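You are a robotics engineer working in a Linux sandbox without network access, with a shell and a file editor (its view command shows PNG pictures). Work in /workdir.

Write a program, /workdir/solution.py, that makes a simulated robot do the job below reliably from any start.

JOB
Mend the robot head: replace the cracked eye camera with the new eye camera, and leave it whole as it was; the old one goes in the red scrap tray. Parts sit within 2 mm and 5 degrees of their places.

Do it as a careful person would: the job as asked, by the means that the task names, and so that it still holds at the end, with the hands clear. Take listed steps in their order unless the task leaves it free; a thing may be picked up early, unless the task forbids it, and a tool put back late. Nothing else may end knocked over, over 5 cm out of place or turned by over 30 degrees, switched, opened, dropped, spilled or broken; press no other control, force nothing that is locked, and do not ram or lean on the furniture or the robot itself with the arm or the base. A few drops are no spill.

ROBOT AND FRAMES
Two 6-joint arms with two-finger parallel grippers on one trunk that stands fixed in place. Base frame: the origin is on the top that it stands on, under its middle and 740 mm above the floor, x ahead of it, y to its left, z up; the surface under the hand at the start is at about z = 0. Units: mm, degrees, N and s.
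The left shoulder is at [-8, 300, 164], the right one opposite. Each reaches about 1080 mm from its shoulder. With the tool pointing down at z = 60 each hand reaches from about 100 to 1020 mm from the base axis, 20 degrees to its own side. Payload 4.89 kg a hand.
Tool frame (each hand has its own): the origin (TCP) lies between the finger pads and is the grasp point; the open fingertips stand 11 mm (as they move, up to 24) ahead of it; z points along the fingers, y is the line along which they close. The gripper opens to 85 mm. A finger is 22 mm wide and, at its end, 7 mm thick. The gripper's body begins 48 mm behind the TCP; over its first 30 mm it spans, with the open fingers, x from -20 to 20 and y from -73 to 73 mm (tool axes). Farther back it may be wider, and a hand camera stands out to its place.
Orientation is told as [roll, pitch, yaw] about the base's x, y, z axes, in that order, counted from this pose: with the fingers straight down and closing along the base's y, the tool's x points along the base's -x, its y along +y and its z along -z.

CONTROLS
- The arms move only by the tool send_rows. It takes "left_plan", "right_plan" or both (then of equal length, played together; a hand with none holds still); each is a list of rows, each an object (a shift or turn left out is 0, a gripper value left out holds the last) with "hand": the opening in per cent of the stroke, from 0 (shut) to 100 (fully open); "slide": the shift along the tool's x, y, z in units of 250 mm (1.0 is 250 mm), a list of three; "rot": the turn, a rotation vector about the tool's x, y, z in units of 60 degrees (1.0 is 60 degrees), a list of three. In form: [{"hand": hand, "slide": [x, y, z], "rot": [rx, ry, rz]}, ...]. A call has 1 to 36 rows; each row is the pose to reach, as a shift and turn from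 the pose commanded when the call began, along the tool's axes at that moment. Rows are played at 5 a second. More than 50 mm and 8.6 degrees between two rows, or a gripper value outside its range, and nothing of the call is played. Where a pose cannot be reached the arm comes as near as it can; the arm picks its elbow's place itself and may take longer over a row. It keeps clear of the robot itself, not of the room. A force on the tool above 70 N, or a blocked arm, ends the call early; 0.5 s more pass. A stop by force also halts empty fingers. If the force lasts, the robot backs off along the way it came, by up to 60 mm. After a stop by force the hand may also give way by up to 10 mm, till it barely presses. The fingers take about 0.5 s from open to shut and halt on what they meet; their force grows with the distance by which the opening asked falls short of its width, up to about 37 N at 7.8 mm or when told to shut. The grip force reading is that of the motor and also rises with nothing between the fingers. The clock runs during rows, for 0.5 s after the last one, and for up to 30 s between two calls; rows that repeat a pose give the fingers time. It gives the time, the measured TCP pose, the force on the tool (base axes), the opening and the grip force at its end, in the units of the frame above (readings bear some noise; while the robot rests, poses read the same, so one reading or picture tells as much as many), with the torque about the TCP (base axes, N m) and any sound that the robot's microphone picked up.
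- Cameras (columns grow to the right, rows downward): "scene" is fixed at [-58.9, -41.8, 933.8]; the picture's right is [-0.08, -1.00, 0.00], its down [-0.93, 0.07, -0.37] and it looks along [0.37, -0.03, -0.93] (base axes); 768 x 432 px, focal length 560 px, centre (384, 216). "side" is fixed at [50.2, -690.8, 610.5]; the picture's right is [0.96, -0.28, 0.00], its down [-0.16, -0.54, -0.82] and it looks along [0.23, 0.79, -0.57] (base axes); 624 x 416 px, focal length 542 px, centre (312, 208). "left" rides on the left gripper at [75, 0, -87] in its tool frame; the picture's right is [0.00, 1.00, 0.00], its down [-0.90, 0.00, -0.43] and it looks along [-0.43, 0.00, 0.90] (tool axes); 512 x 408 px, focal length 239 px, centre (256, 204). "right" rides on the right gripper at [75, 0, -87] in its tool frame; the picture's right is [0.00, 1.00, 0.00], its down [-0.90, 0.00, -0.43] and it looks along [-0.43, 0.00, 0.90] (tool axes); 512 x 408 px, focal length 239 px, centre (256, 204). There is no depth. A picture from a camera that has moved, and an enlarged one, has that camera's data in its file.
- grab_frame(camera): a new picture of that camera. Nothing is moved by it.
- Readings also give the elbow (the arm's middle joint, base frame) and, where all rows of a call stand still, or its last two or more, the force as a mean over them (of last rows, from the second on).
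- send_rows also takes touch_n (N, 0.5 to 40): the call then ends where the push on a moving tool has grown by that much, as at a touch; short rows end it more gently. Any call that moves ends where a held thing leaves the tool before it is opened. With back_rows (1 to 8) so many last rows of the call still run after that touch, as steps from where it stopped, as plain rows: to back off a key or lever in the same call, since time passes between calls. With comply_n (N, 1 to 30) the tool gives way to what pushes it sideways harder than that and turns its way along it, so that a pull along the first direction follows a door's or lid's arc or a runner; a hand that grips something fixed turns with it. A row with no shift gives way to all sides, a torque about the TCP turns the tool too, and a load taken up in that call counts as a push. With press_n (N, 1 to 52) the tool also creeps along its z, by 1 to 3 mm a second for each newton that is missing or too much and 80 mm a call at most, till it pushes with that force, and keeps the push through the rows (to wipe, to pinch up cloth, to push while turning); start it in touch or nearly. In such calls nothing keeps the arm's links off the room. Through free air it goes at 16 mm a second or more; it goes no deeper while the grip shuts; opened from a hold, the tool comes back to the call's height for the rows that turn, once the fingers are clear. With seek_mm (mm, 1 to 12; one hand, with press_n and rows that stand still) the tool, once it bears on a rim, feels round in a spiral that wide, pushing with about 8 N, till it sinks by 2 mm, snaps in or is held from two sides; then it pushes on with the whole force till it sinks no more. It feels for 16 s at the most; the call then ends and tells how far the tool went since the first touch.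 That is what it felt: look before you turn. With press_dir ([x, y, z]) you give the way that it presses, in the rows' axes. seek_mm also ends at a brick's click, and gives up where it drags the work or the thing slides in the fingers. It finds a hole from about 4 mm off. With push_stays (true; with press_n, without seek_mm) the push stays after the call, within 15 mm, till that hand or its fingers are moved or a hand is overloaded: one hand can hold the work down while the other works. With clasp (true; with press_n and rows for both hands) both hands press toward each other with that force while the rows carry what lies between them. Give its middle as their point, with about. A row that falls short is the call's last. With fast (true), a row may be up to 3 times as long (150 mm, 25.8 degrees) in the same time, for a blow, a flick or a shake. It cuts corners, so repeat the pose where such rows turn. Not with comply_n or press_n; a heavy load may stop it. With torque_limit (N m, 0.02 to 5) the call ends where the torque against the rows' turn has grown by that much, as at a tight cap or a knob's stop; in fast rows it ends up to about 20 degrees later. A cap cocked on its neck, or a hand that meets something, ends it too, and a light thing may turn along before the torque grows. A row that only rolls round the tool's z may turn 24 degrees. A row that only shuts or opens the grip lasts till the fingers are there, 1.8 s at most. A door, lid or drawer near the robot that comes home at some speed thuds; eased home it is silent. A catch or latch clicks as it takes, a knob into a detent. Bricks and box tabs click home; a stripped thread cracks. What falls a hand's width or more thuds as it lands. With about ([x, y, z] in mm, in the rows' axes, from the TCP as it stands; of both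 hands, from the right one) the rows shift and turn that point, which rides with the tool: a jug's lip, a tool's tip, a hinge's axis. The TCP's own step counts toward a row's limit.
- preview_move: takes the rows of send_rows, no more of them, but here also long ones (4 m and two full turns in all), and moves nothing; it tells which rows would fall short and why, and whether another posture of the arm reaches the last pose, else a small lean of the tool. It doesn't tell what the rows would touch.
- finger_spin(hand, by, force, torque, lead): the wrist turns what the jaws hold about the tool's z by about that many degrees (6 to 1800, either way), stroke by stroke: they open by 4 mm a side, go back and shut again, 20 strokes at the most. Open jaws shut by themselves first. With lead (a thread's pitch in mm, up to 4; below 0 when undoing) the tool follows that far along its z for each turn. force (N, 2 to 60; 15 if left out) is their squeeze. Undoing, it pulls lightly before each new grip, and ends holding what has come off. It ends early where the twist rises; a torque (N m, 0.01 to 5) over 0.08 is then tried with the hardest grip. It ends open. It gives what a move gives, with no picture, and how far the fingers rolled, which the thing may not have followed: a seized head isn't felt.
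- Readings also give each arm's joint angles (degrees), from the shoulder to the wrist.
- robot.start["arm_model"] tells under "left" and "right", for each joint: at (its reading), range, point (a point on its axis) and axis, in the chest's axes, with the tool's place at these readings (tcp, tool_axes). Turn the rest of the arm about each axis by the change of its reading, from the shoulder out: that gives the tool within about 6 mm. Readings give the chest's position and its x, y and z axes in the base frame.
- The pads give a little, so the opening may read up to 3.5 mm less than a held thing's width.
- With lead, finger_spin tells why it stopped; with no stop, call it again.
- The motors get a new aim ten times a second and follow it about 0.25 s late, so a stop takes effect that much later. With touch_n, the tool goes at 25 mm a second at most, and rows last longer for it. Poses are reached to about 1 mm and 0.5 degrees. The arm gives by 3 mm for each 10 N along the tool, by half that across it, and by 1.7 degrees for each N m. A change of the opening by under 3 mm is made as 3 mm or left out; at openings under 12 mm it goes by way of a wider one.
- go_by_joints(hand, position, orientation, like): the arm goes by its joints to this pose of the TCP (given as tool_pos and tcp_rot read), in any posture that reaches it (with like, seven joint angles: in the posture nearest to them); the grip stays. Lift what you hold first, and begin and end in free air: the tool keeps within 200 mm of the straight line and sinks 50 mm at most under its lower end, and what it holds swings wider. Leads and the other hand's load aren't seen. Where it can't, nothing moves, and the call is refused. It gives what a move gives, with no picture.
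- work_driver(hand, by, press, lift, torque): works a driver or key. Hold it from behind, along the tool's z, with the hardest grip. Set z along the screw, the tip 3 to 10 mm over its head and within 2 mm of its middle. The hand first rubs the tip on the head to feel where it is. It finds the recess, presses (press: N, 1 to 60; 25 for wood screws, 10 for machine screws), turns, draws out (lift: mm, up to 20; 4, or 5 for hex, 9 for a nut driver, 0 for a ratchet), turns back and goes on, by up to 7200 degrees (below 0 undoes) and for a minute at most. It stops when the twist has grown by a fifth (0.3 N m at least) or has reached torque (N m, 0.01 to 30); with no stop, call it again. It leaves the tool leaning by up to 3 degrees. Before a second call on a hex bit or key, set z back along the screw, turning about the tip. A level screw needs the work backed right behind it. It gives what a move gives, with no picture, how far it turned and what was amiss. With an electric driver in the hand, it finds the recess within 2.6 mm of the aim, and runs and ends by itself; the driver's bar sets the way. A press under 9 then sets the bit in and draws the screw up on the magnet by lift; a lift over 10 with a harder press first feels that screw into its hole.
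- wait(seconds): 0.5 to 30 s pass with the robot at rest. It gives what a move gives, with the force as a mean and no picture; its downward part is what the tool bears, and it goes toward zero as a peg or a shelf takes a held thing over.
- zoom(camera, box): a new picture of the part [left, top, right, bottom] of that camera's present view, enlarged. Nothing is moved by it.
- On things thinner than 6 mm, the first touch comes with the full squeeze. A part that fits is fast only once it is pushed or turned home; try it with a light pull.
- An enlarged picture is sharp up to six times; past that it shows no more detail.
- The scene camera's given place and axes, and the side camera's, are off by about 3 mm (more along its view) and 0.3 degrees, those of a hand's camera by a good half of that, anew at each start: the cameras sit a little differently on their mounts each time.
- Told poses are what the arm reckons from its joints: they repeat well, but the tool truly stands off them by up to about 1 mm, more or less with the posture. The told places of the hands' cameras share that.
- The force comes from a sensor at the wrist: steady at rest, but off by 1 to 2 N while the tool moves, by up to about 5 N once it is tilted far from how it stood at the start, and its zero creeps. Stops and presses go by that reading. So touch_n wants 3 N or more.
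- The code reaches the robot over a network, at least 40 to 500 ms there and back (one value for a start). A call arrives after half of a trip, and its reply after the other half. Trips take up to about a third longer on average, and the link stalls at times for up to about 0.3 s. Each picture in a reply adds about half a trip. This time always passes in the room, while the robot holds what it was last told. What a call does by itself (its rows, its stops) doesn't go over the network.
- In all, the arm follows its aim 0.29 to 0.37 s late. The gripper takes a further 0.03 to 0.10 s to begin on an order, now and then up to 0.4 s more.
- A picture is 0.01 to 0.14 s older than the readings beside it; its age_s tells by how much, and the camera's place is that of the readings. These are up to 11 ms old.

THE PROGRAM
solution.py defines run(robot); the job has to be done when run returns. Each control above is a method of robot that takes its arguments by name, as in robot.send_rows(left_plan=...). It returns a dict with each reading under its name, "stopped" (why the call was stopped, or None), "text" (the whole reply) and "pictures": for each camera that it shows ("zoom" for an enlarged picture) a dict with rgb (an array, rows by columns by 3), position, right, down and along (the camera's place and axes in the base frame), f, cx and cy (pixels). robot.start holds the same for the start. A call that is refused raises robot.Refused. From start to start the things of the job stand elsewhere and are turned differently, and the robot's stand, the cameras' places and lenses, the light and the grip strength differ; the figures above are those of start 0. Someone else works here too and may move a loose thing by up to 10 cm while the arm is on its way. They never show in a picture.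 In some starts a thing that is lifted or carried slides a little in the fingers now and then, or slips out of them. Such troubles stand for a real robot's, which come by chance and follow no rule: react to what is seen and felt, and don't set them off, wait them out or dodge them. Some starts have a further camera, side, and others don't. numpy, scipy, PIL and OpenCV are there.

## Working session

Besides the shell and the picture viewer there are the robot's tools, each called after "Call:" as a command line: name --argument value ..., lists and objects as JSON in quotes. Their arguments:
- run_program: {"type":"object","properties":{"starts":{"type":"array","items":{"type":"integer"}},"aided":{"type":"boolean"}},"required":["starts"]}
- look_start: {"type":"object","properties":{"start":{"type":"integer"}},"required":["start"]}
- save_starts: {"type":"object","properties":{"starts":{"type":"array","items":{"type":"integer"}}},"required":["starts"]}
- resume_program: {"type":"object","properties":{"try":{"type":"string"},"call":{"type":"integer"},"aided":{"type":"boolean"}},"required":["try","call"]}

Start 0 reads:
t: 0.0
left_tool_pos: [378.9, 85.0, 398.1]
left_tcp_rot: [0.0, 0.0, 0.0]
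left_wrist_force: [0.0, 0.0, 0.0]
left_torque: [0.0, 0.0, 0.0]
left_finger_gap: 85.2
left_grip_force: 0.1
left_joint angles: [29.5, -6.2, 0.0, 88.3, 82.2, 90.0, 29.5]
left_elbow: [15.8, 437.0, 587.0]
right_tool_pos: [380.4, -284.6, 327.8]
right_tcp_rot: [0.0, 0.0, 0.0]
right_wrist_force: [0.0, 0.0, 0.0]
right_torque: [0.0, 0.0, 0.0]
right_finger_gap: 85.2
right_grip_force: 0.0
right_joint angles: [0.3, -23.7, 0.0, 111.3, 87.6, 90.0, 0.3]
right_elbow: [-111.0, -414.0, 553.2]
chest position: [0.1, -0.1, 164.0]
chest axes: [[1.0, 0.0, 0.0], [0.0, 1.0, 0.0], [0.0, 0.0, 1.0]]
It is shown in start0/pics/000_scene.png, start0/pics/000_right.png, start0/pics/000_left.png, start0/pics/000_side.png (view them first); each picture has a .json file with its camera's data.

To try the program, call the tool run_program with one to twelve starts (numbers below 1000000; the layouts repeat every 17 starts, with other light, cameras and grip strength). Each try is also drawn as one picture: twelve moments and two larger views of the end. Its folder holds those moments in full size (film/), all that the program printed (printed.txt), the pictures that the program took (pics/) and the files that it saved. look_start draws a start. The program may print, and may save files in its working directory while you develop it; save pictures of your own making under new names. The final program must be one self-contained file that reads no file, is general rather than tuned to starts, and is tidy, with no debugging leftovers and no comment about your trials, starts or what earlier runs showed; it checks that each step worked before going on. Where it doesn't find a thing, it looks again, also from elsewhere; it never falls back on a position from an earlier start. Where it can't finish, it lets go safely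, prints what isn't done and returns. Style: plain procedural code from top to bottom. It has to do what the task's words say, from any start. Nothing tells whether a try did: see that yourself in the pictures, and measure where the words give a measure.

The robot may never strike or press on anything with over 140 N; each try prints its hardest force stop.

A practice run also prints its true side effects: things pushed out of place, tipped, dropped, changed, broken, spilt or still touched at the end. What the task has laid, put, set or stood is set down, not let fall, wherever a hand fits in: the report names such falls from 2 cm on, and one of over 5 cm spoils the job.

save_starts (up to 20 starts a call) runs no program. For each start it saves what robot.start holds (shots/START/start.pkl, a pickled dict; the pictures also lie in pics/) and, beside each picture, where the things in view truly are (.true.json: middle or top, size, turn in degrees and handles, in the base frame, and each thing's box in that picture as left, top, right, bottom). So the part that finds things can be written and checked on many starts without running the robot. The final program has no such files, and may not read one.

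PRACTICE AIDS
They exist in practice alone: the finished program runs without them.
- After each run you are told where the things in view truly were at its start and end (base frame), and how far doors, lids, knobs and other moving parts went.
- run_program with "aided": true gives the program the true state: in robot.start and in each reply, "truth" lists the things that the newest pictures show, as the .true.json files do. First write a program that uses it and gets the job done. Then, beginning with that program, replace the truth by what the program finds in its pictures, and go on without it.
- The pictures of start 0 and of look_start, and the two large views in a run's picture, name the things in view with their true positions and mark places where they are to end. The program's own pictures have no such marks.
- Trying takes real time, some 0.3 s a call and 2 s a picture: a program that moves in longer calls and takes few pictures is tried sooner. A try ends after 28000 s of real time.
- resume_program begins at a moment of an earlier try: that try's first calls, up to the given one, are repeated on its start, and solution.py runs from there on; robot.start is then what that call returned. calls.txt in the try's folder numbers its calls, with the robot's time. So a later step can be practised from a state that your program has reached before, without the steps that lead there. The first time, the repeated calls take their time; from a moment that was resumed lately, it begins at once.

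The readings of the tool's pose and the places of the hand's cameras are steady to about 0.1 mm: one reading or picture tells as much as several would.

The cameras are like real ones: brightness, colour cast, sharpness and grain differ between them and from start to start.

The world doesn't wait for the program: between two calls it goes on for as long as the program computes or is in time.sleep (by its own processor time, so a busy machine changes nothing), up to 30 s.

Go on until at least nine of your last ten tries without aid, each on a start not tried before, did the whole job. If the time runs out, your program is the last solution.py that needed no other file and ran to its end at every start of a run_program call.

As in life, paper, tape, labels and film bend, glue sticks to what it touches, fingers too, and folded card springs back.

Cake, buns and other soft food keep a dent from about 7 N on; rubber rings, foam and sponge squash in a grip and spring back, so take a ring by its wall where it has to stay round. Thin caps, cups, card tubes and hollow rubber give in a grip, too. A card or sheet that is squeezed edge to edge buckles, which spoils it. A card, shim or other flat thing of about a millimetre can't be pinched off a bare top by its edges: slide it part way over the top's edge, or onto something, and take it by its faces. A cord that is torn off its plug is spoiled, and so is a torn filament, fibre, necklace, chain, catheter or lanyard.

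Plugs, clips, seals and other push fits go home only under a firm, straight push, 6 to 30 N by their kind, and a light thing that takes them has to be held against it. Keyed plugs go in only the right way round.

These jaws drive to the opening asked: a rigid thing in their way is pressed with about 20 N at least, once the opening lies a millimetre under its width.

```bash
cd /workdir; ls -laR . | head -50; cat start0/pics/*.json; nproc; free -g
```

```text
.:
total 16
drwxr-xr-x  4 agent agent 4096 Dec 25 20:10 .
drwxr-xr-x 22 root  root  4096 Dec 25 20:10 ..
drwxr-xr-x  2 agent agent 4096 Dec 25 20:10 pics
drwxr-xr-x  3 agent agent 4096 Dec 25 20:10 start0

./pics:
total 8
drwxr-xr-x 2 agent agent 4096 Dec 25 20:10 .
drwxr-xr-x 4 agent agent 4096 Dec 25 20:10 ..

./start0:
total 12
drwxr-xr-x 3 agent agent 4096 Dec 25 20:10 .
drwxr-xr-x 4 agent agent 4096 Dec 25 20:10 ..
drwxr-xr-x 2 agent agent 4096 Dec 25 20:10 pics

./start0/pics:
total 1580
drwxr-xr-x 2 agent agent   4096 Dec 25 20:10 .
drwxr-xr-x 3 agent agent   4096 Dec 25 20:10 ..
-rw-r--r-- 1 agent agent    189 Jan  1  1970 000_left.json
-rw-r--r-- 1 agent agent 335312 Jan  1  1970 000_left.png
-rw-r--r-- 1 agent agent    191 Jan  1  1970 000_right.json
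-rw-r--r-- 1 agent agent 340953 Jan  1  1970 000_right.png
-rw-r--r-- 1 agent agent    196 Jan  1  1970 000_scene.json
-rw-r--r-- 1 agent agent 504016 Jan  1  1970 000_scene.png
-rw-r--r-- 1 agent agent    193 Jan  1  1970 000_side.json
-rw-r--r-- 1 agent agent 401604 Jan  1  1970 000_side.png
{"position": [303.1, 85.8, 485.6], "right": [0.0009, 1.0, 0.0], "down": [0.9026, -0.0009, 0.4305], "along": [0.4305, -0.0003, -0.9026], "f": 239.0, "cx": 256.0, "cy": 204.0, "age_s": 0.017}{"position": [305.4, -284.3, 415.1], "right": [0.0006, 1.0, 0.0002], "down": [0.9027, -0.0006, 0.4304], "along": [0.4304, -0.0, -0.9027], "f": 239.0, "cx": 256.0, "cy": 204.0, "age_s": 0.016}{"position": [-58.9, -41.8, 933.8], "right": [-0.0764, -0.9971, 0.0], "down": [-0.9257, 0.0709, -0.3714], "along": [0.3703, -0.0284, -0.9285], "f": 559.7, "cx": 384.0, "cy": 216.0, "age_s": 0.032}{"position": [50.2, -690.8, 610.5], "right": [0.96, -0.2799, 0.0], "down": [-0.1585, -0.5438, -0.8241], "along": [0.2306, 0.7912, -0.5664], "f": 542.1, "cx": 312.0, "cy": 208.0, "age_s": 0.017}2
               total        used        free      shared  buff/cache   available
Mem:               3           0           3           0           0           3
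Swap:              0           0           0
```

View /workdir/start0/pics/000_scene.png

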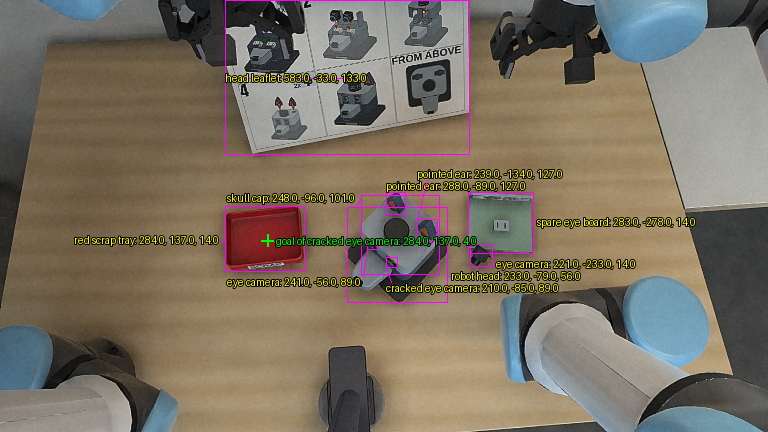

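View /workdir/start0/pics/000_right.png

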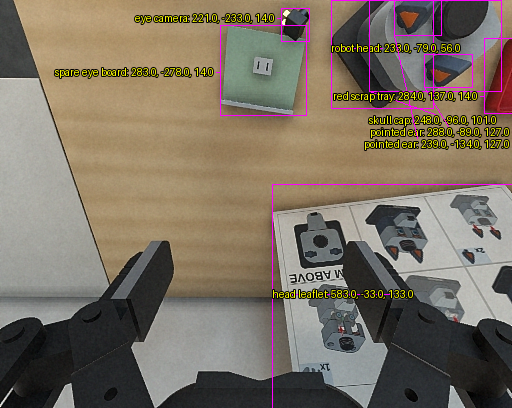

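View /workdir/start0/pics/000_left.png

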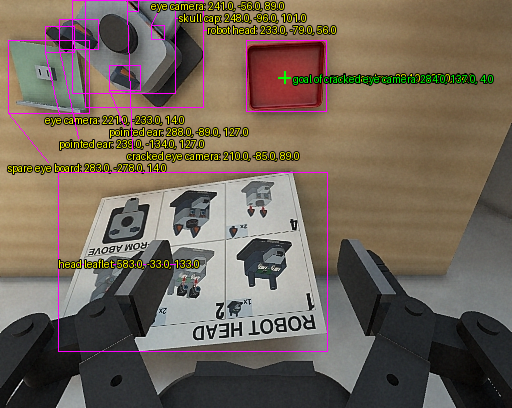

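View /workdir/start0/pics/000_side.png

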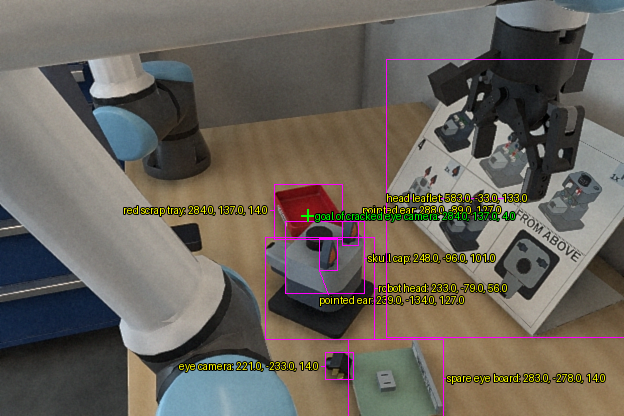

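Call:
save_starts --starts '[0,1,2,3,4,5,6,7,8,9,10,11,12,13,14,15,16]'

```text
shots/0: start.pkl, pics/000_scene.true.json, pics/000_right.true.json, pics/000_left.true.json, pics/000_side.true.json
shots/1: start.pkl, pics/000_scene.true.json, pics/000_right.true.json, pics/000_left.true.json, pics/000_side.true.json
shots/2: start.pkl, pics/000_scene.true.json, pics/000_right.true.json, pics/000_left.true.json, pics/000_side.true.json
shots/3: start.pkl, pics/000_scene.true.json, pics/000_right.true.json, pics/000_left.true.json, pics/000_side.true.json
shots/4: start.pkl, pics/000_scene.true.json, pics/000_right.true.json, pics/000_left.true.json, pics/000_side.true.json
shots/5: start.pkl, pics/000_scene.true.json, pics/000_right.true.json, pics/000_left.true.json, pics/000_side.true.json
shots/6: start.pkl, pics/000_scene.true.json, pics/000_right.true.json, pics/000_left.true.json, pics/000_side.true.json
shots/7: start.pkl, pics/000_scene.true.json, pics/000_right.true.json, pics/000_left.true.json, pics/000_side.true.json
shots/8: start.pkl, pics/000_scene.true.json, pics/000_right.true.json, pics/000_left.true.json, pics/000_side.true.json
shots/9: start.pkl, pics/000_scene.true.json, pics/000_right.true.json, pics/000_left.true.json, pics/000_side.true.json
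shots/10: start.pkl, pics/000_scene.true.json, pics/000_right.true.json, pics/000_left.true.json, pics/000_side.true.json
shots/11: start.pkl, pics/000_scene.true.json, pics/000_right.true.json, pics/000_left.true.json, pics/000_side.true.json
shots/12: start.pkl, pics/000_scene.true.json, pics/000_right.true.json, pics/000_left.true.json, pics/000_side.true.json
shots/13: start.pkl, pics/000_scene.true.json, pics/000_right.true.json, pics/000_left.true.json, pics/000_side.true.json
shots/14: start.pkl, pics/000_scene.true.json, pics/000_right.true.json, pics/000_left.true.json, pics/000_side.true.json
shots/15: start.pkl, pics/000_scene.true.json, pics/000_right.true.json, pics/000_left.true.json, pics/000_side.true.json
shots/16: start.pkl, pics/000_scene.true.json, pics/000_right.true.json, pics/000_left.true.json, pics/000_side.true.json
```

```bash
cd /workdir; ls shots/0 shots/0/pics; cat shots/0/pics/000_scene.true.json; python3 -c "
import pickle
d=pickle.load(open('shots/0/start.pkl','rb'))
for k,v in d.items():
    if k=='pictures':
        for c,p in v.items(): print(c,{a:(b if a!='rgb' else b.shape) for a,b in p.items()})
    else: print(k,v)
"; python3 -V; python3 -c "import cv2,scipy,numpy;print(cv2.__version__,scipy.__version__,numpy.__version__)"; pip list 2>/dev/null
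```

```text
shots/0:
pics
start.pkl

shots/0/pics:
000_left.json
000_left.png
000_left.true.json
000_right.json
000_right.png
000_right.true.json
000_scene.json
000_scene.png
000_scene.true.json
000_side.json
000_side.png
000_side.true.json
{"time_s": 0.0, "things": [{"name": "robot head", "centre": [233.0, -79.0, 56.0], "size": [130.0, 164.0, 112.0], "yaw": -137.0, "tilt": 0, "foot_top_z": [0.0, 112.0], "box": [347, 207, 447, 302]}, {"name": "skull cap", "centre": [248.0, -96.0, 101.0], "size": [104.0, 92.0, 59.0], "yaw": -137.0, "tilt": 0, "foot_top_z": [72.0, 131.0], "box": [361, 195, 439, 274]}, {"name": "eye camera", "centre": [241.0, -56.0, 89.0], "size": [24.0, 30.0, 31.0], "yaw": -137.0, "tilt": 0, "foot_top_z": [73.0, 104.0], "box": [367, 240, 377, 249]}, {"name": "eye camera", "centre": [221.0, -233.0, 14.0], "size": [24.0, 30.0, 31.0], "yaw": 172.0, "tilt": 73, "foot_top_z": [-8.0, 35.0], "box": [470, 244, 492, 266]}, {"name": "pointed ear", "centre": [288.0, -89.0, 127.0], "size": [30.0, 13.0, 53.0], "yaw": -137.0, "tilt": 0, "foot_top_z": [100.0, 154.0], "box": [386, 192, 405, 214]}, {"name": "pointed ear", "centre": [239.0, -134.0, 127.0], "size": [30.0, 13.0, 53.0], "yaw": -137.0, "tilt": 0, "foot_top_z": [100.0, 154.0], "box": [417, 219, 437, 240]}, {"name": "cracked eye camera", "centre": [210.0, -85.0, 89.0], "size": [24.0, 30.0, 31.0], "yaw": -137.0, "tilt": 0, "foot_top_z": [73.0, 104.0], "box": [386, 257, 397, 267]}, {"name": "head scrap", "top": [284.0, 137.0, 4.0], "size": [124.0, 94.0], "yaw": -87.0}, {"name": "spare eye board", "centre": [283.0, -278.0, 14.0], "size": [110.0, 100.0, 27.0], "yaw": -98.0, "tilt": 0, "foot_top_z": [0.0, 27.0], "box": [468, 192, 533, 253]}, {"name": "head leaflet", "centre": [583.0, -33.0, 133.0], "size": [420.0, 193.0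, 265.0], "yaw": -82.0, "tilt": 0, "foot_top_z": [0.0, 265.0], "box": [225, 0, 469, 154]}, {"name": "red scrap tray", "centre": [284.0, 137.0, 14.0], "size": [130.0, 100.0, 28.0], "yaw": -87.0, "tilt": 0, "foot_top_z": [0.0, 28.0], "box": [225, 206, 304, 271]}]}stopped None
text t: 0.0
left_tool_pos: [378.9, 85.0, 398.1]
left_tcp_rot: [0.0, 0.0, 0.0]
left_wrist_force: [0.0, 0.0, 0.0]
left_torque: [0.0, 0.0, 0.0]
left_finger_gap: 85.2
left_grip_force: 0.1
left_joint angles: [29.5, -6.2, 0.0, 88.3, 82.2, 90.0, 29.5]
left_elbow: [15.8, 437.0, 587.0]
right_tool_pos: [380.4, -284.6, 327.8]
right_tcp_rot: [0.0, 0.0, 0.0]
right_wrist_force: [0.0, 0.0, 0.0]
right_torque: [0.0, 0.0, 0.0]
right_finger_gap: 85.2
right_grip_force: 0.0
right_joint angles: [0.3, -23.7, 0.0, 111.3, 87.6, 90.0, 0.3]
right_elbow: [-111.0, -414.0, 553.2]
chest position: [0.1, -0.1, 164.0]
chest axes: [[1.0, 0.0, 0.0], [0.0, 1.0, 0.0], [0.0, 0.0, 1.0]]
t 0.0
left_tool_pos [378.9, 85.0, 398.1]
left_tcp_rot [0.0, 0.0, 0.0]
left_wrist_force [0.0, 0.0, 0.0]
left_torque [0.0, 0.0, 0.0]
left_finger_gap 85.2
left_grip_force 0.1
left_joint angles [29.5, -6.2, 0.0, 88.3, 82.2, 90.0, 29.5]
left_elbow [15.8, 437.0, 587.0]
right_tool_pos [380.4, -284.6, 327.8]
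right_tcp_rot [0.0, 0.0, 0.0]
right_wrist_force [0.0, 0.0, 0.0]
right_torque [0.0, 0.0, 0.0]
right_finger_gap 85.2
right_grip_force 0.0
right_joint angles [0.3, -23.7, 0.0, 111.3, 87.6, 90.0, 0.3]
right_elbow [-111.0, -414.0, 553.2]
chest position [0.1, -0.1, 164.0]
chest axes [[1.0, 0.0, 0.0], [0.0, 1.0, 0.0], [0.0, 0.0, 1.0]]
scene {'position': array([-58.9, -41.8, 933.8]), 'right': array([-0.0764, -0.9971,  0.    ]), 'down': array([-0.9257,  0.0709, -0.3714]), 'along': array([ 0.3703, -0.0284, -0.9285]), 'f': 559.7, 'cx': 384.0, 'cy': 216.0, 'age_s': 0.032, 'rgb': (432, 768, 3)}
right {'position': array([ 305.4, -284.3,  415.1]), 'right': array([6.e-04, 1.e+00, 2.e-04]), 'down': array([ 9.027e-01, -6.000e-04,  4.304e-01]), 'along': array([ 0.4304, -0.    , -0.9027]), 'f': 239.0, 'cx': 256.0, 'cy': 204.0, 'age_s': 0.016, 'rgb': (408, 512, 3)}
left {'position': array([303.1,  85.8, 485.6]), 'right': array([9.e-04, 1.e+00, 0.e+00]), 'down': array([ 9.026e-01, -9.000e-04,  4.305e-01]), 'along': array([ 4.305e-01, -3.000e-04, -9.026e-01]), 'f': 239.0, 'cx': 256.0, 'cy': 204.0, 'age_s': 0.017, 'rgb': (408, 512, 3)}
side {'position': array([  50.2, -690.8,  610.5]), 'right': array([ 0.96  , -0.2799,  0.    ]), 'down': array([-0.1585, -0.5438, -0.8241]), 'along': array([ 0.2306,  0.7912, -0.5664]), 'f': 542.1, 'cx': 312.0, 'cy': 208.0, 'age_s': 0.017, 'rgb': (416, 624, 3)}
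arm_model {'left': {'at': [29.52, -6.23, 0.0, 88.35, 82.15, 90.0, 29.51], 'range': [[-170.0, 170.0], [-95.0, 112.0], [0.0, 0.0], [2.0, 164.0], [-66.0, 273.0], [-170.0, 170.0], [-175.0, 175.0]], 'point': [[60.0, 420.0, 0.0], [-8.0, 299.9, 0.0], [-8.0, 299.9, 0.0], [16.4, 436.6, 422.5], [354.3, 245.3, 476.3], [291.8, 134.8, 476.3], [378.8, 85.5, 376.3]], 'axis': [[0.0, 0.0, -1.0], [0.4927, 0.8702, 0.0], [0.0, 0.0, 0.0], [0.4927, 0.8702, 0.0], [-0.4927, -0.8702, 0.0], [0.8702, -0.4927, 0.0005], [-0.0005, 0.0003, 1.0]], 'slides': [False, False, False, False, False, False, False], 'tcp': [378.9, 85.4, 234.3], 'tool_axes': [[-1.0, 0.0001, -0.0005], [0.0001, 1.0, -0.0003], [0.0005, -0.0003, -1.0]]}, 'right': {'at': [0.27, -23.69, 0.0, 111.27, 87.59, 90.02, 0.27], 'range': [[-170.0, 170.0], [-95.0, 112.0], [0.0, 0.0], [2.0, 164.0], [-66.0, 273.0], [-170.0, 170.0], [-175.0, 175.0]], 'point': [[60.0, -420.0, 0.0], [59.3, -282.0, 0.0], [59.3, -282.0, 0.0], [-110.8, -413.8, 389.2], [280.9, -411.9, 405.8], [280.3, -284.9, 405.8], [380.3, -284.5, 305.8]], 'axis': [[0.0, 0.0, 1.0], [-0.0048, 1.0, 0.0], [0.0, 0.0, 0.0], [-0.0048, 1.0, 0.0], [0.0048, -1.0, 0.0], [-1.0, -0.0048, -0.0002], [0.0002, -0.0003, -1.0]], 'slides': [False, False, False, False, False, False, False], 'tcp': [380.3, -284.5, 163.8], 'tool_axes': [[-1.0, 0.0, -0.0002], [0.0, 1.0, -0.0003], [0.0002, -0.0003, -1.0]]}}
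Python 3.13.15
4.12.0 1.16.1 2.3.5
```

```bash
cd /workdir; cat > mont.py <<'E'
import sys
from PIL import Image, ImageDraw
def mont(files,out,cols,scale=1.0,labels=None):
    ims=[Image.open(f).convert('RGB') if isinstance(f,str) else Image.fromarray(f) for f in files]
    ims=[i.resize((int(i.width*scale),int(i.height*scale)),Image.LANCZOS) for i in ims]
    w=max(i.width for i in ims);h=max(i.height for i in ims)
    rows=(len(ims)+cols-1)//cols
    M=Image.new('RGB',(w*cols,h*rows))
    d=ImageDraw.Draw(M)
    for k,i in enumerate(ims):
        M.paste(i,((k%cols)*w,(k//cols)*h))
        t=labels[k] if labels else (files[k][-28:] if isinstance(files[k],str) else str(k))
        d.text(((k%cols)*w+3,(k//cols)*h+3),str(t),fill=(255,255,0))
    M.save(out)
if __name__=='__main__':
    mont(sys.argv[4:],sys.argv[1],int(sys.argv[2]),float(sys.argv[3]))
E
python3 mont.py m1.png 3 0.85 shots/{0,1,2,3,4,5,6,7,8}/pics/000_scene.png; python3 mont.py m2.png 3 0.85 shots/{9,10,11,12,13,14,15,16}/pics/000_scene.png
python3 - <<'E'
import json,pickle
for s in range(17):
    t={}
    d=pickle.load(open(f'shots/{s}/start.pkl','rb'))
    print('---',s,d['left_tool_pos'],d['right_tool_pos'],list(d['pictures']),d['chest position'],d['pictures']['scene']['position'],d['pictures']['scene']['f'],d['pictures']['left']['f'])
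    for th in json.load(open(f'shots/{s}/pics/000_scene.true.json'))['things']:
        print('   ',th['name'],th.get('centre',th.get('top')),th['size'],th['yaw'],th.get('tilt'))
E
```

```text
--- 0 [378.9, 85.0, 398.1] [380.4, -284.6, 327.8] ['scene', 'right', 'left', 'side'] [0.1, -0.1, 164.0] [-58.9 -41.8 933.8] 559.7 239.0
    robot head [233.0, -79.0, 56.0] [130.0, 164.0, 112.0] -137.0 0
    skull cap [248.0, -96.0, 101.0] [104.0, 92.0, 59.0] -137.0 0
    eye camera [241.0, -56.0, 89.0] [24.0, 30.0, 31.0] -137.0 0
    eye camera [221.0, -233.0, 14.0] [24.0, 30.0, 31.0] 172.0 73
    pointed ear [288.0, -89.0, 127.0] [30.0, 13.0, 53.0] -137.0 0
    pointed ear [239.0, -134.0, 127.0] [30.0, 13.0, 53.0] -137.0 0
    cracked eye camera [210.0, -85.0, 89.0] [24.0, 30.0, 31.0] -137.0 0
    head scrap [284.0, 137.0, 4.0] [124.0, 94.0] -87.0 None
    spare eye board [283.0, -278.0, 14.0] [110.0, 100.0, 27.0] -98.0 0
    head leaflet [583.0, -33.0, 133.0] [420.0, 193.0, 265.0] -82.0 0
    red scrap tray [284.0, 137.0, 14.0] [130.0, 100.0, 28.0] -87.0 0
--- 1 [340.6, 187.4, 342.6] [384.3, -56.1, 268.2] ['scene', 'right', 'left', 'side'] [-0.0, -0.2, 163.9] [-75.3 205.3 933.9] 572.4 239.0
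    robot head [174.0, -3.0, 56.0] [130.0, 164.0, 112.0] -105.0 0
    skull cap [196.0, -9.0, 101.0] [104.0, 92.0, 59.0] -105.0 0
    eye camera [169.0, 20.0, 89.0] [24.0, 30.0, 31.0] -105.0 0
    eye camera [192.0, -218.0, 23.0] [24.0, 30.0, 31.0] -139.0 90
    pointed ear [226.0, 17.0, 127.0] [30.0, 13.0, 53.0] -105.0 0
    pointed ear [209.0, -47.0, 127.0] [30.0, 13.0, 53.0] -105.0 0
    cracked eye camera [158.0, -21.0, 89.0] [24.0, 30.0, 31.0] -105.0 0
    head scrap [246.0, 233.0, 4.0] [124.0, 94.0] -121.0 None
    head leaflet [545.0, 61.0, 133.0] [420.0, 193.0, 265.0] -87.0 0
    spare eye board [227.0, -175.0, 14.0] [110.0, 100.0, 27.0] -118.0 0
    red scrap tray [246.0, 233.0, 14.0] [130.0, 100.0, 28.0] -121.0 0
    leg controller chassis [540.0, 0.0, 645.0] [240.0, 150.0, 90.0] 0.0 0
    green blade fuse [478.0, -156.0, 628.0] [9.0, 29.0, 32.0] -90.0 0
    red blade fuse [478.0, -212.0, 628.0] [9.0, 29.0, 32.0] -90.0 0
    fuse and relay board [540.0, -240.0, 614.0] [250.0, 200.0, 27.0] -90.0 0
--- 2 [356.3, 156.3, 290.9] [438.3, -182.8, 268.3] ['scene', 'right', 'left', 'side'] [-0.2, -0.2, 164.1] [-59.2  37.9 946.1] 516.8 239.0
    robot head [265.0, -45.0, 56.0] [130.0, 164.0, 112.0] -116.0 0
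    skull cap [286.0, -55.0, 101.0] [104.0, 92.0, 59.0] -116.0 0
    eye camera [265.0, -21.0, 89.0] [24.0, 30.0, 31.0] -116.0 0
    eye camera [223.0, -304.0, 23.0] [24.0, 30.0, 31.0] 72.0 90
    pointed ear [320.0, -35.0, 127.0] [30.0, 13.0, 53.0] -116.0 0
    pointed ear [291.0, -94.0, 127.0] [30.0, 13.0, 53.0] -116.0 0
    cracked eye camera [246.0, -58.0, 89.0] [24.0, 30.0, 31.0] -116.0 0
    head scrap [220.0, 160.0, 4.0] [124.0, 94.0] -84.0 None
    head leaflet [532.0, -27.0, 133.0] [420.0, 193.0, 265.0] -79.0 0
    red scrap tray [220.0, 160.0, 14.0] [130.0, 100.0, 28.0] -84.0 0
    spare eye board [206.0, -352.0, 14.0] [110.0, 100.0, 27.0] -104.0 0
--- 3 [372.4, 108.4, 371.9] [338.1, -191.9, 393.0] ['scene', 'right', 'left', 'side'] [-0.1, 0.0, 164.0] [  46.6 -844.7  390.4] 593.5 239.0
    robot head [248.0, -67.0, 56.0] [130.0, 164.0, 112.0] -45.0 0
    skull cap [265.0, -51.0, 101.0] [104.0, 92.0, 59.0] -45.0 0
    eye camera [226.0, -60.0, 89.0] [24.0, 30.0, 31.0] -45.0 0
    eye camera [203.0, -220.0, 15.0] [24.0, 30.0, 31.0] -163.0 90
    pointed ear [257.0, -12.0, 127.0] [30.0, 13.0, 53.0] -45.0 0
    pointed ear [304.0, -58.0, 127.0] [30.0, 13.0, 53.0] -45.0 0
    cracked eye camera [256.0, -89.0, 89.0] [24.0, 30.0, 31.0] -45.0 0
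    head scrap [244.0, 135.0, 4.0] [124.0, 94.0] -94.0 None
    red scrap tray [244.0, 135.0, 14.0] [130.0, 100.0, 28.0] -94.0 0
    spare eye board [283.0, -244.0, 14.0] [110.0, 100.0, 27.0] -89.0 0
    head leaflet [587.0, -121.0, 133.0] [420.0, 193.0, 265.0] -78.0 0
--- 4 [525.9, 196.0, 267.9] [344.1, -181.0, 334.4] ['scene', 'right', 'left', 'side'] [-0.1, 0.0, 164.1] [-104.7 -142.4  988.6] 504.6 239.0
    robot head [213.0, -54.0, 56.0] [130.0, 164.0, 112.0] -61.0 0
    skull cap [233.0, -43.0, 101.0] [104.0, 92.0, 59.0] -61.0 0
    eye camera [193.0, -41.0, 89.0] [24.0, 30.0, 31.0] -61.0 0
    eye camera [198.0, -292.0, 23.0] [24.0, 30.0, 31.0] 51.0 90
    pointed ear [236.0, -3.0, 127.0] [30.0, 13.0, 53.0] -61.0 0
    pointed ear [269.0, -61.0, 127.0] [30.0, 13.0, 53.0] -61.0 0
    cracked eye camera [214.0, -78.0, 89.0] [24.0, 30.0, 31.0] -61.0 0
    head scrap [203.0, 149.0, 4.0] [124.0, 94.0] -90.0 None
    head leaflet [544.0, -207.0, 133.0] [420.0, 193.0, 265.0] -81.0 0
    spare eye board [238.0, -290.0, 14.0] [110.0, 100.0, 27.0] -87.0 0
    red scrap tray [203.0, 149.0, 14.0] [130.0, 100.0, 28.0] -90.0 0
--- 5 [388.8, 18.8, 268.5] [322.4, -216.8, 351.1] ['scene', 'right', 'left', 'side'] [0.1, 0.0, 164.1] [ 11.2 389.6 835.5] 593.5 239.0
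    robot head [255.0, -108.0, 56.0] [130.0, 164.0, 112.0] -159.0 0
    skull cap [264.0, -129.0, 101.0] [104.0, 92.0, 59.0] -159.0 0
    eye camera [271.0, -90.0, 89.0] [24.0, 30.0, 31.0] -159.0 0
    eye camera [182.0, -321.0, 23.0] [24.0, 30.0, 31.0] -155.0 90
    pointed ear [302.0, -138.0, 127.0] [30.0, 13.0, 53.0] -159.0 0
    pointed ear [241.0, -162.0, 127.0] [30.0, 13.0, 53.0] -159.0 0
    cracked eye camera [232.0, -105.0, 89.0] [24.0, 30.0, 31.0] -159.0 0
    head scrap [205.0, 128.0, 4.0] [124.0, 94.0] -100.0 None
    head leaflet [524.0, -111.0, 133.0] [420.0, 193.0, 265.0] -83.0 0
    red scrap tray [205.0, 128.0, 14.0] [130.0, 100.0, 28.0] -100.0 0
    yellow blade fuse [478.0, -368.0, 628.0] [9.0, 29.0, 32.0] -90.0 0
    fuse and relay board [540.0, -340.0, 614.0] [250.0, 200.0, 27.0] -90.0 0
    spare eye board [230.0, -311.0, 14.0] [110.0, 100.0, 27.0] -79.0 0
    orange blade fuse [478.0, -424.0, 628.0] [9.0, 29.0, 32.0] -90.0 0
    blue power relay [565.0, -417.0, 630.0] [22.0, 28.0, 35.0] -90.0 0
--- 6 [307.6, 237.2, 352.2] [381.4, -73.8, 268.1] ['scene', 'right', 'left', 'side'] [0.0, -0.2, 164.2] [-82.5 137.7 980.6] 526.9 239.0
    robot head [212.0, 7.0, 56.0] [130.0, 164.0, 112.0] -151.0 0
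    skull cap [223.0, -13.0, 101.0] [104.0, 92.0, 59.0] -151.0 0
    eye camera [225.0, 27.0, 89.0] [24.0, 30.0, 31.0] -151.0 0
    eye camera [194.0, -224.0, 23.0] [24.0, 30.0, 31.0] -41.0 90
    pointed ear [262.0, -16.0, 127.0] [30.0, 13.0, 53.0] -151.0 0
    pointed ear [205.0, -48.0, 127.0] [30.0, 13.0, 53.0] -151.0 0
    cracked eye camera [188.0, 7.0, 89.0] [24.0, 30.0, 31.0] -151.0 0
    head scrap [222.0, 225.0, 4.0] [124.0, 94.0] -83.0 None
    head leaflet [541.0, -76.0, 133.0] [420.0, 193.0, 265.0] -87.0 0
    purple motor card [482.0, 265.0, 635.0] [13.0, 44.0, 46.0] -90.0 0
    purple motor card [482.0, 209.0, 635.0] [13.0, 44.0, 46.0] -90.0 0
    purple motor card [482.0, 321.0, 635.0] [13.0, 44.0, 46.0] -90.0 0
    purple motor card [482.0, 153.0, 635.0] [13.0, 44.0, 46.0] -90.0 0
    motor card board [540.0, 240.0, 614.0] [250.0, 200.0, 27.0] -90.0 0
    spare eye board [221.0, -250.0, 14.0] [110.0, 100.0, 27.0] -93.0 0
    red scrap tray [222.0, 225.0, 14.0] [130.0, 100.0, 28.0] -83.0 0
--- 7 [425.8, 210.1, 268.0] [371.8, -110.4, 268.4] ['scene', 'right', 'left', 'side'] [-0.2, 0.0, 164.0] [ 101.8   68.  1001.4] 462.7 239.0
    robot head [239.0, -4.0, 56.0] [130.0, 164.0, 112.0] -92.0 0
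    skull cap [262.0, -4.0, 101.0] [104.0, 92.0, 59.0] -92.0 0
    eye camera [229.0, 18.0, 89.0] [24.0, 30.0, 31.0] -92.0 0
    eye camera [131.0, -263.0, 13.0] [24.0, 30.0, 31.0] -161.0 47
    pointed ear [285.0, 28.0, 127.0] [30.0, 13.0, 53.0] -92.0 0
    pointed ear [283.0, -38.0, 127.0] [30.0, 13.0, 53.0] -92.0 0
    cracked eye camera [227.0, -24.0, 89.0] [24.0, 30.0, 31.0] -92.0 0
    head scrap [153.0, 168.0, 4.0] [124.0, 94.0] -68.0 None
    head leaflet [523.0, -4.0, 133.0] [420.0, 193.0, 265.0] -87.0 0
    spare eye board [199.0, -217.0, 14.0] [110.0, 100.0, 27.0] -83.0 0
    red scrap tray [153.0, 168.0, 14.0] [130.0, 100.0, 28.0] -68.0 0
    fuse and relay board [490.0, -240.0, 614.0] [250.0, 200.0, 27.0] -90.0 0
--- 8 [368.0, 125.2, 307.3] [366.5, -128.5, 306.7] ['scene', 'right', 'left', 'side'] [-0.1, 0.1, 164.0] [107.3  63.2 982.5] 543.6 239.0
    robot head [235.0, -32.0, 56.0] [130.0, 164.0, 112.0] -82.0 0
    skull cap [258.0, -29.0, 101.0] [104.0, 92.0, 59.0] -82.0 0
    eye camera [221.0, -12.0, 89.0] [24.0, 30.0, 31.0] -82.0 0
    eye camera [313.0, -244.0, 23.0] [24.0, 30.0, 31.0] -96.0 90
    pointed ear [275.0, 7.0, 127.0] [30.0, 13.0, 53.0] -82.0 0
    pointed ear [284.0, -58.0, 127.0] [30.0, 13.0, 53.0] -82.0 0
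    cracked eye camera [227.0, -54.0, 89.0] [24.0, 30.0, 31.0] -82.0 0
    head scrap [295.0, 139.0, 4.0] [124.0, 94.0] -101.0 None
    red scrap tray [295.0, 139.0, 14.0] [130.0, 100.0, 28.0] -101.0 0
    head leaflet [582.0, -29.0, 133.0] [420.0, 193.0, 265.0] -93.0 0
    spare eye board [295.0, -276.0, 14.0] [110.0, 100.0, 27.0] -90.0 0
--- 9 [357.8, 151.2, 268.4] [411.2, -235.7, 268.0] ['scene', 'right', 'left', 'side'] [-0.0, -0.1, 164.0] [-138.  -108.4  981.5] 593.5 239.0
    robot head [233.0, -57.0, 56.0] [130.0, 164.0, 112.0] -72.0 0
    skull cap [255.0, -50.0, 101.0] [104.0, 92.0, 59.0] -72.0 0
    eye camera [216.0, -40.0, 89.0] [24.0, 30.0, 31.0] -72.0 0
    eye camera [210.0, -201.0, 23.0] [24.0, 30.0, 31.0] -137.0 90
    pointed ear [265.0, -12.0, 127.0] [30.0, 13.0, 53.0] -72.0 0
    pointed ear [286.0, -75.0, 127.0] [30.0, 13.0, 53.0] -72.0 0
    cracked eye camera [229.0, -80.0, 89.0] [24.0, 30.0, 31.0] -72.0 0
    head scrap [160.0, 203.0, 4.0] [124.0, 94.0] -76.0 None
    head leaflet [500.0, -131.0, 133.0] [420.0, 193.0, 265.0] -95.0 0
    red scrap tray [160.0, 203.0, 14.0] [130.0, 100.0, 28.0] -76.0 0
    spare eye board [199.0, -227.0, 14.0] [110.0, 100.0, 27.0] -83.0 0
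    fuse and relay board [490.0, -290.0, 614.0] [250.0, 200.0, 27.0] -90.0 0
    motor card board [490.0, 190.0, 614.0] [250.0, 200.0, 27.0] -90.0 0
    purple motor card [432.0, 159.0, 635.0] [13.0, 44.0, 46.0] -90.0 0
    purple motor card [432.0, 103.0, 635.0] [13.0, 44.0, 46.0] -90.0 0
    purple motor card [432.0, 215.0, 635.0] [13.0, 44.0, 46.0] -90.0 0
--- 10 [387.1, 32.9, 268.0] [321.8, -216.9, 315.7] ['scene', 'right', 'left', 'side'] [0.1, -0.1, 164.0] [ -79.4  230.4 1294.2] 593.5 239.0
    robot head [288.0, -108.0, 56.0] [130.0, 164.0, 112.0] -142.0 0
    skull cap [302.0, -126.0, 101.0] [104.0, 92.0, 59.0] -142.0 0
    eye camera [297.0, -86.0, 89.0] [24.0, 30.0, 31.0] -142.0 0
    eye camera [188.0, -321.0, 23.0] [24.0, 30.0, 31.0] -90.0 90
    pointed ear [341.0, -123.0, 127.0] [30.0, 13.0, 53.0] -142.0 0
    pointed ear [289.0, -164.0, 127.0] [30.0, 13.0, 53.0] -142.0 0
    cracked eye camera [264.0, -112.0, 89.0] [24.0, 30.0, 31.0] -142.0 0
    head scrap [181.0, 149.0, 4.0] [124.0, 94.0] -94.0 None
    head leaflet [530.0, -68.0, 133.0] [420.0, 193.0, 265.0] -97.0 0
    spare eye board [224.0, -322.0, 14.0] [110.0, 100.0, 27.0] -97.0 0
    red scrap tray [181.0, 149.0, 14.0] [130.0, 100.0, 28.0] -94.0 0
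    motor card board [540.0, 140.0, 614.0] [250.0, 200.0, 27.0] -90.0 0
    purple motor card [482.0, 109.0, 635.0] [13.0, 44.0, 46.0] -90.0 0
    purple motor card [482.0, 165.0, 635.0] [13.0, 44.0, 46.0] -90.0 0
    purple motor card [482.0, 221.0, 635.0] [13.0, 44.0, 46.0] -90.0 0
--- 11 [377.6, 89.4, 338.1] [332.6, -202.1, 378.8] ['scene', 'right', 'left', 'side'] [0.2, 0.0, 164.1] [-93.7 632.6 455.6] 593.5 239.0
    robot head [315.0, -79.0, 56.0] [130.0, 164.0, 112.0] -109.0 0
    skull cap [337.0, -87.0, 101.0] [104.0, 92.0, 59.0] -109.0 0
    eye camera [311.0, -56.0, 89.0] [24.0, 30.0, 31.0] -109.0 0
    eye camera [314.0, -265.0, 23.0] [24.0, 30.0, 31.0] 108.0 90
    pointed ear [368.0, -62.0, 127.0] [30.0, 13.0, 53.0] -109.0 0
    pointed ear [347.0, -125.0, 127.0] [30.0, 13.0, 53.0] -109.0 0
    cracked eye camera [298.0, -95.0, 89.0] [24.0, 30.0, 31.0] -109.0 0
    head scrap [266.0, 153.0, 4.0] [124.0, 94.0] -58.0 None
    head leaflet [572.0, -47.0, 133.0] [420.0, 193.0, 265.0] -88.0 0
    red scrap tray [266.0, 153.0, 14.0] [130.0, 100.0, 28.0] -58.0 0
    spare eye board [299.0, -316.0, 14.0] [110.0, 100.0, 27.0] -89.0 0
--- 12 [416.7, 227.6, 268.6] [373.6, -105.2, 267.9] ['scene', 'right', 'left', 'side'] [-0.1, -0.0, 164.0] [  -7.9  939.8 1436.2] 593.5 239.0
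    robot head [216.0, 10.0, 56.0] [130.0, 164.0, 112.0] -159.0 0
    skull cap [225.0, -11.0, 101.0] [104.0, 92.0, 59.0] -159.0 0
    eye camera [232.0, 28.0, 89.0] [24.0, 30.0, 31.0] -159.0 0
    eye camera [142.0, -232.0, 23.0] [24.0, 30.0, 31.0] 170.0 90
    pointed ear [264.0, -20.0, 127.0] [30.0, 13.0, 53.0] -159.0 0
    pointed ear [202.0, -44.0, 127.0] [30.0, 13.0, 53.0] -159.0 0
    cracked eye camera [193.0, 13.0, 89.0] [24.0, 30.0, 31.0] -159.0 0
    head scrap [176.0, 208.0, 4.0] [124.0, 94.0] -70.0 None
    head leaflet [481.0, 108.0, 133.0] [420.0, 193.0, 265.0] -86.0 0
    spare eye board [184.0, -213.0, 14.0] [110.0, 100.0, 27.0] -82.0 0
    motor card board [490.0, 240.0, 614.0] [250.0, 200.0, 27.0] -90.0 0
    red scrap tray [176.0, 208.0, 14.0] [130.0, 100.0, 28.0] -70.0 0
    purple motor card [432.0, 209.0, 635.0] [13.0, 44.0, 46.0] -90.0 0
    purple motor card [432.0, 265.0, 635.0] [13.0, 44.0, 46.0] -90.0 0
    leg controller chassis [490.0, 0.0, 645.0] [240.0, 150.0, 90.0] 0.0 0
    purple motor card [432.0, 321.0, 635.0] [13.0, 44.0, 46.0] -90.0 0
--- 13 [458.1, 123.9, 268.7] [316.8, -224.9, 295.5] ['scene', 'right', 'left', 'side'] [0.0, 0.0, 163.9] [-139.5 -111.3 1359.2] 593.5 239.0
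    robot head [208.0, -101.0, 56.0] [130.0, 164.0, 112.0] -56.0 0
    skull cap [228.0, -88.0, 101.0] [104.0, 92.0, 59.0] -56.0 0
    eye camera [188.0, -89.0, 89.0] [24.0, 30.0, 31.0] -56.0 0
    eye camera [224.0, -411.0, 12.0] [24.0, 30.0, 31.0] -38.0 90
    pointed ear [228.0, -48.0, 127.0] [30.0, 13.0, 53.0] -56.0 0
    pointed ear [264.0, -103.0, 127.0] [30.0, 13.0, 53.0] -56.0 0
    cracked eye camera [211.0, -124.0, 89.0] [24.0, 30.0, 31.0] -56.0 0
    head scrap [251.0, 186.0, 4.0] [124.0, 94.0] -123.0 None
    head leaflet [538.0, -12.0, 133.0] [420.0, 193.0, 265.0] -82.0 0
    spare eye board [207.0, -308.0, 14.0] [110.0, 100.0, 27.0] -73.0 0
    red scrap tray [251.0, 186.0, 14.0] [130.0, 100.0, 28.0] -123.0 0
    motor card board [540.0, 140.0, 614.0] [250.0, 200.0, 27.0] -90.0 0
    orange clamp bar [548.0, 140.0, 623.0] [220.0, 20.0, 8.0] -90.0 0
    purple motor card [482.0, 109.0, 635.0] [13.0, 44.0, 46.0] -90.0 0
    purple motor card [482.0, 165.0, 635.0] [13.0, 44.0, 46.0] -90.0 0
    green blade fuse [478.0, -256.0, 628.0] [9.0, 29.0, 32.0] -90.0 0
--- 14 [642.7, 225.4, 268.4] [322.2, -217.0, 356.1] ['scene', 'right', 'left', 'side'] [0.1, 0.0, 163.9] [-123.7 -740.4  673.1] 593.5 239.0
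    robot head [290.0, -69.0, 56.0] [130.0, 164.0, 112.0] -70.0 0
    skull cap [311.0, -61.0, 101.0] [104.0, 92.0, 59.0] -70.0 0
    eye camera [272.0, -53.0, 89.0] [24.0, 30.0, 31.0] -70.0 0
    eye camera [198.0, -358.0, 23.0] [24.0, 30.0, 31.0] -20.0 90
    pointed ear [321.0, -22.0, 127.0] [30.0, 13.0, 53.0] -70.0 0
    pointed ear [343.0, -84.0, 127.0] [30.0, 13.0, 53.0] -70.0 0
    cracked eye camera [287.0, -92.0, 89.0] [24.0, 30.0, 31.0] -70.0 0
    head scrap [196.0, 125.0, 4.0] [124.0, 94.0] -75.0 None
    green blade fuse [478.0, -256.0, 628.0] [9.0, 29.0, 32.0] -90.0 0
    red blade fuse [478.0, -312.0, 628.0] [9.0, 29.0, 32.0] -90.0 0
    yellow blade fuse [478.0, -368.0, 628.0] [9.0, 29.0, 32.0] -90.0 0
    fuse and relay board [540.0, -340.0, 614.0] [250.0, 200.0, 27.0] -90.0 0
    leg controller chassis [540.0, -100.0, 645.0] [240.0, 150.0, 90.0] 0.0 0
    motor card board [540.0, 140.0, 614.0] [250.0, 200.0, 27.0] -90.0 0
    red processor module [565.0, -268.0, 624.0] [28.0, 54.0, 23.0] -90.0 0
    head leaflet [537.0, -74.0, 133.0] [420.0, 193.0, 265.0] -82.0 0
--- 15 [387.0, 38.4, 267.7] [327.6, -343.3, 384.2] ['scene', 'right', 'left', 'side'] [-0.0, -0.2, 163.9] [-52.5 -85.7 971.7] 528.7 239.0
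    robot head [186.0, -117.0, 56.0] [130.0, 164.0, 112.0] -127.0 0
    skull cap [205.0, -130.0, 101.0] [104.0, 92.0, 59.0] -127.0 0
    eye camera [190.0, -93.0, 89.0] [24.0, 30.0, 31.0] -127.0 0
    eye camera [252.0, -285.0, 23.0] [24.0, 30.0, 31.0] 91.0 90
    pointed ear [242.0, -117.0, 127.0] [30.0, 13.0, 53.0] -127.0 0
    pointed ear [202.0, -170.0, 127.0] [30.0, 13.0, 53.0] -127.0 0
    cracked eye camera [165.0, -127.0, 89.0] [24.0, 30.0, 31.0] -127.0 0
    head scrap [194.0, 163.0, 4.0] [124.0, 94.0] -84.0 None
    head leaflet [530.0, -73.0, 133.0] [420.0, 193.0, 265.0] -77.0 0
    red scrap tray [194.0, 163.0, 14.0] [130.0, 100.0, 28.0] -84.0 0
    spare eye board [239.0, -336.0, 14.0] [110.0, 100.0, 27.0] -98.0 0
--- 16 [380.5, 76.3, 389.2] [376.8, -288.2, 346.8] ['scene', 'right', 'left', 'side'] [-0.1, -0.0, 163.9] [  73.    -6.  1003.1] 471.2 239.0
    robot head [348.0, -124.0, 56.0] [130.0, 164.0, 112.0] -90.0 0
    skull cap [371.0, -124.0, 101.0] [104.0, 92.0, 59.0] -90.0 0
    eye camera [337.0, -103.0, 89.0] [24.0, 30.0, 31.0] -90.0 0
    eye camera [219.0, -345.0, 15.0] [24.0, 30.0, 31.0] -137.0 90
    pointed ear [393.0, -91.0, 127.0] [30.0, 13.0, 53.0] -90.0 0
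    pointed ear [393.0, -157.0, 127.0] [30.0, 13.0, 53.0] -90.0 0
    cracked eye camera [337.0, -145.0, 89.0] [24.0, 30.0, 31.0] -90.0 0
    head scrap [248.0, 169.0, 4.0] [124.0, 94.0] -77.0 None
    purple motor card [532.0, 104.0, 635.0] [13.0, 44.0, 46.0] -90.0 0
    purple motor card [532.0, 160.0, 635.0] [13.0, 44.0, 46.0] -90.0 0
    purple motor card [532.0, 216.0, 635.0] [13.0, 44.0, 46.0] -90.0 0
    motor card board [590.0, 190.0, 614.0] [250.0, 200.0, 27.0] -90.0 0
    leg controller chassis [590.0, -50.0, 645.0] [240.0, 150.0, 90.0] 0.0 0
    orange clamp bar [598.0, 190.0, 623.0] [220.0, 20.0, 8.0] -90.0 0
    fuse and relay board [590.0, -290.0, 614.0] [250.0, 200.0, 27.0] -90.0 0
    spare eye board [291.0, -267.0, 14.0] [110.0, 100.0, 27.0] -94.0 0
```

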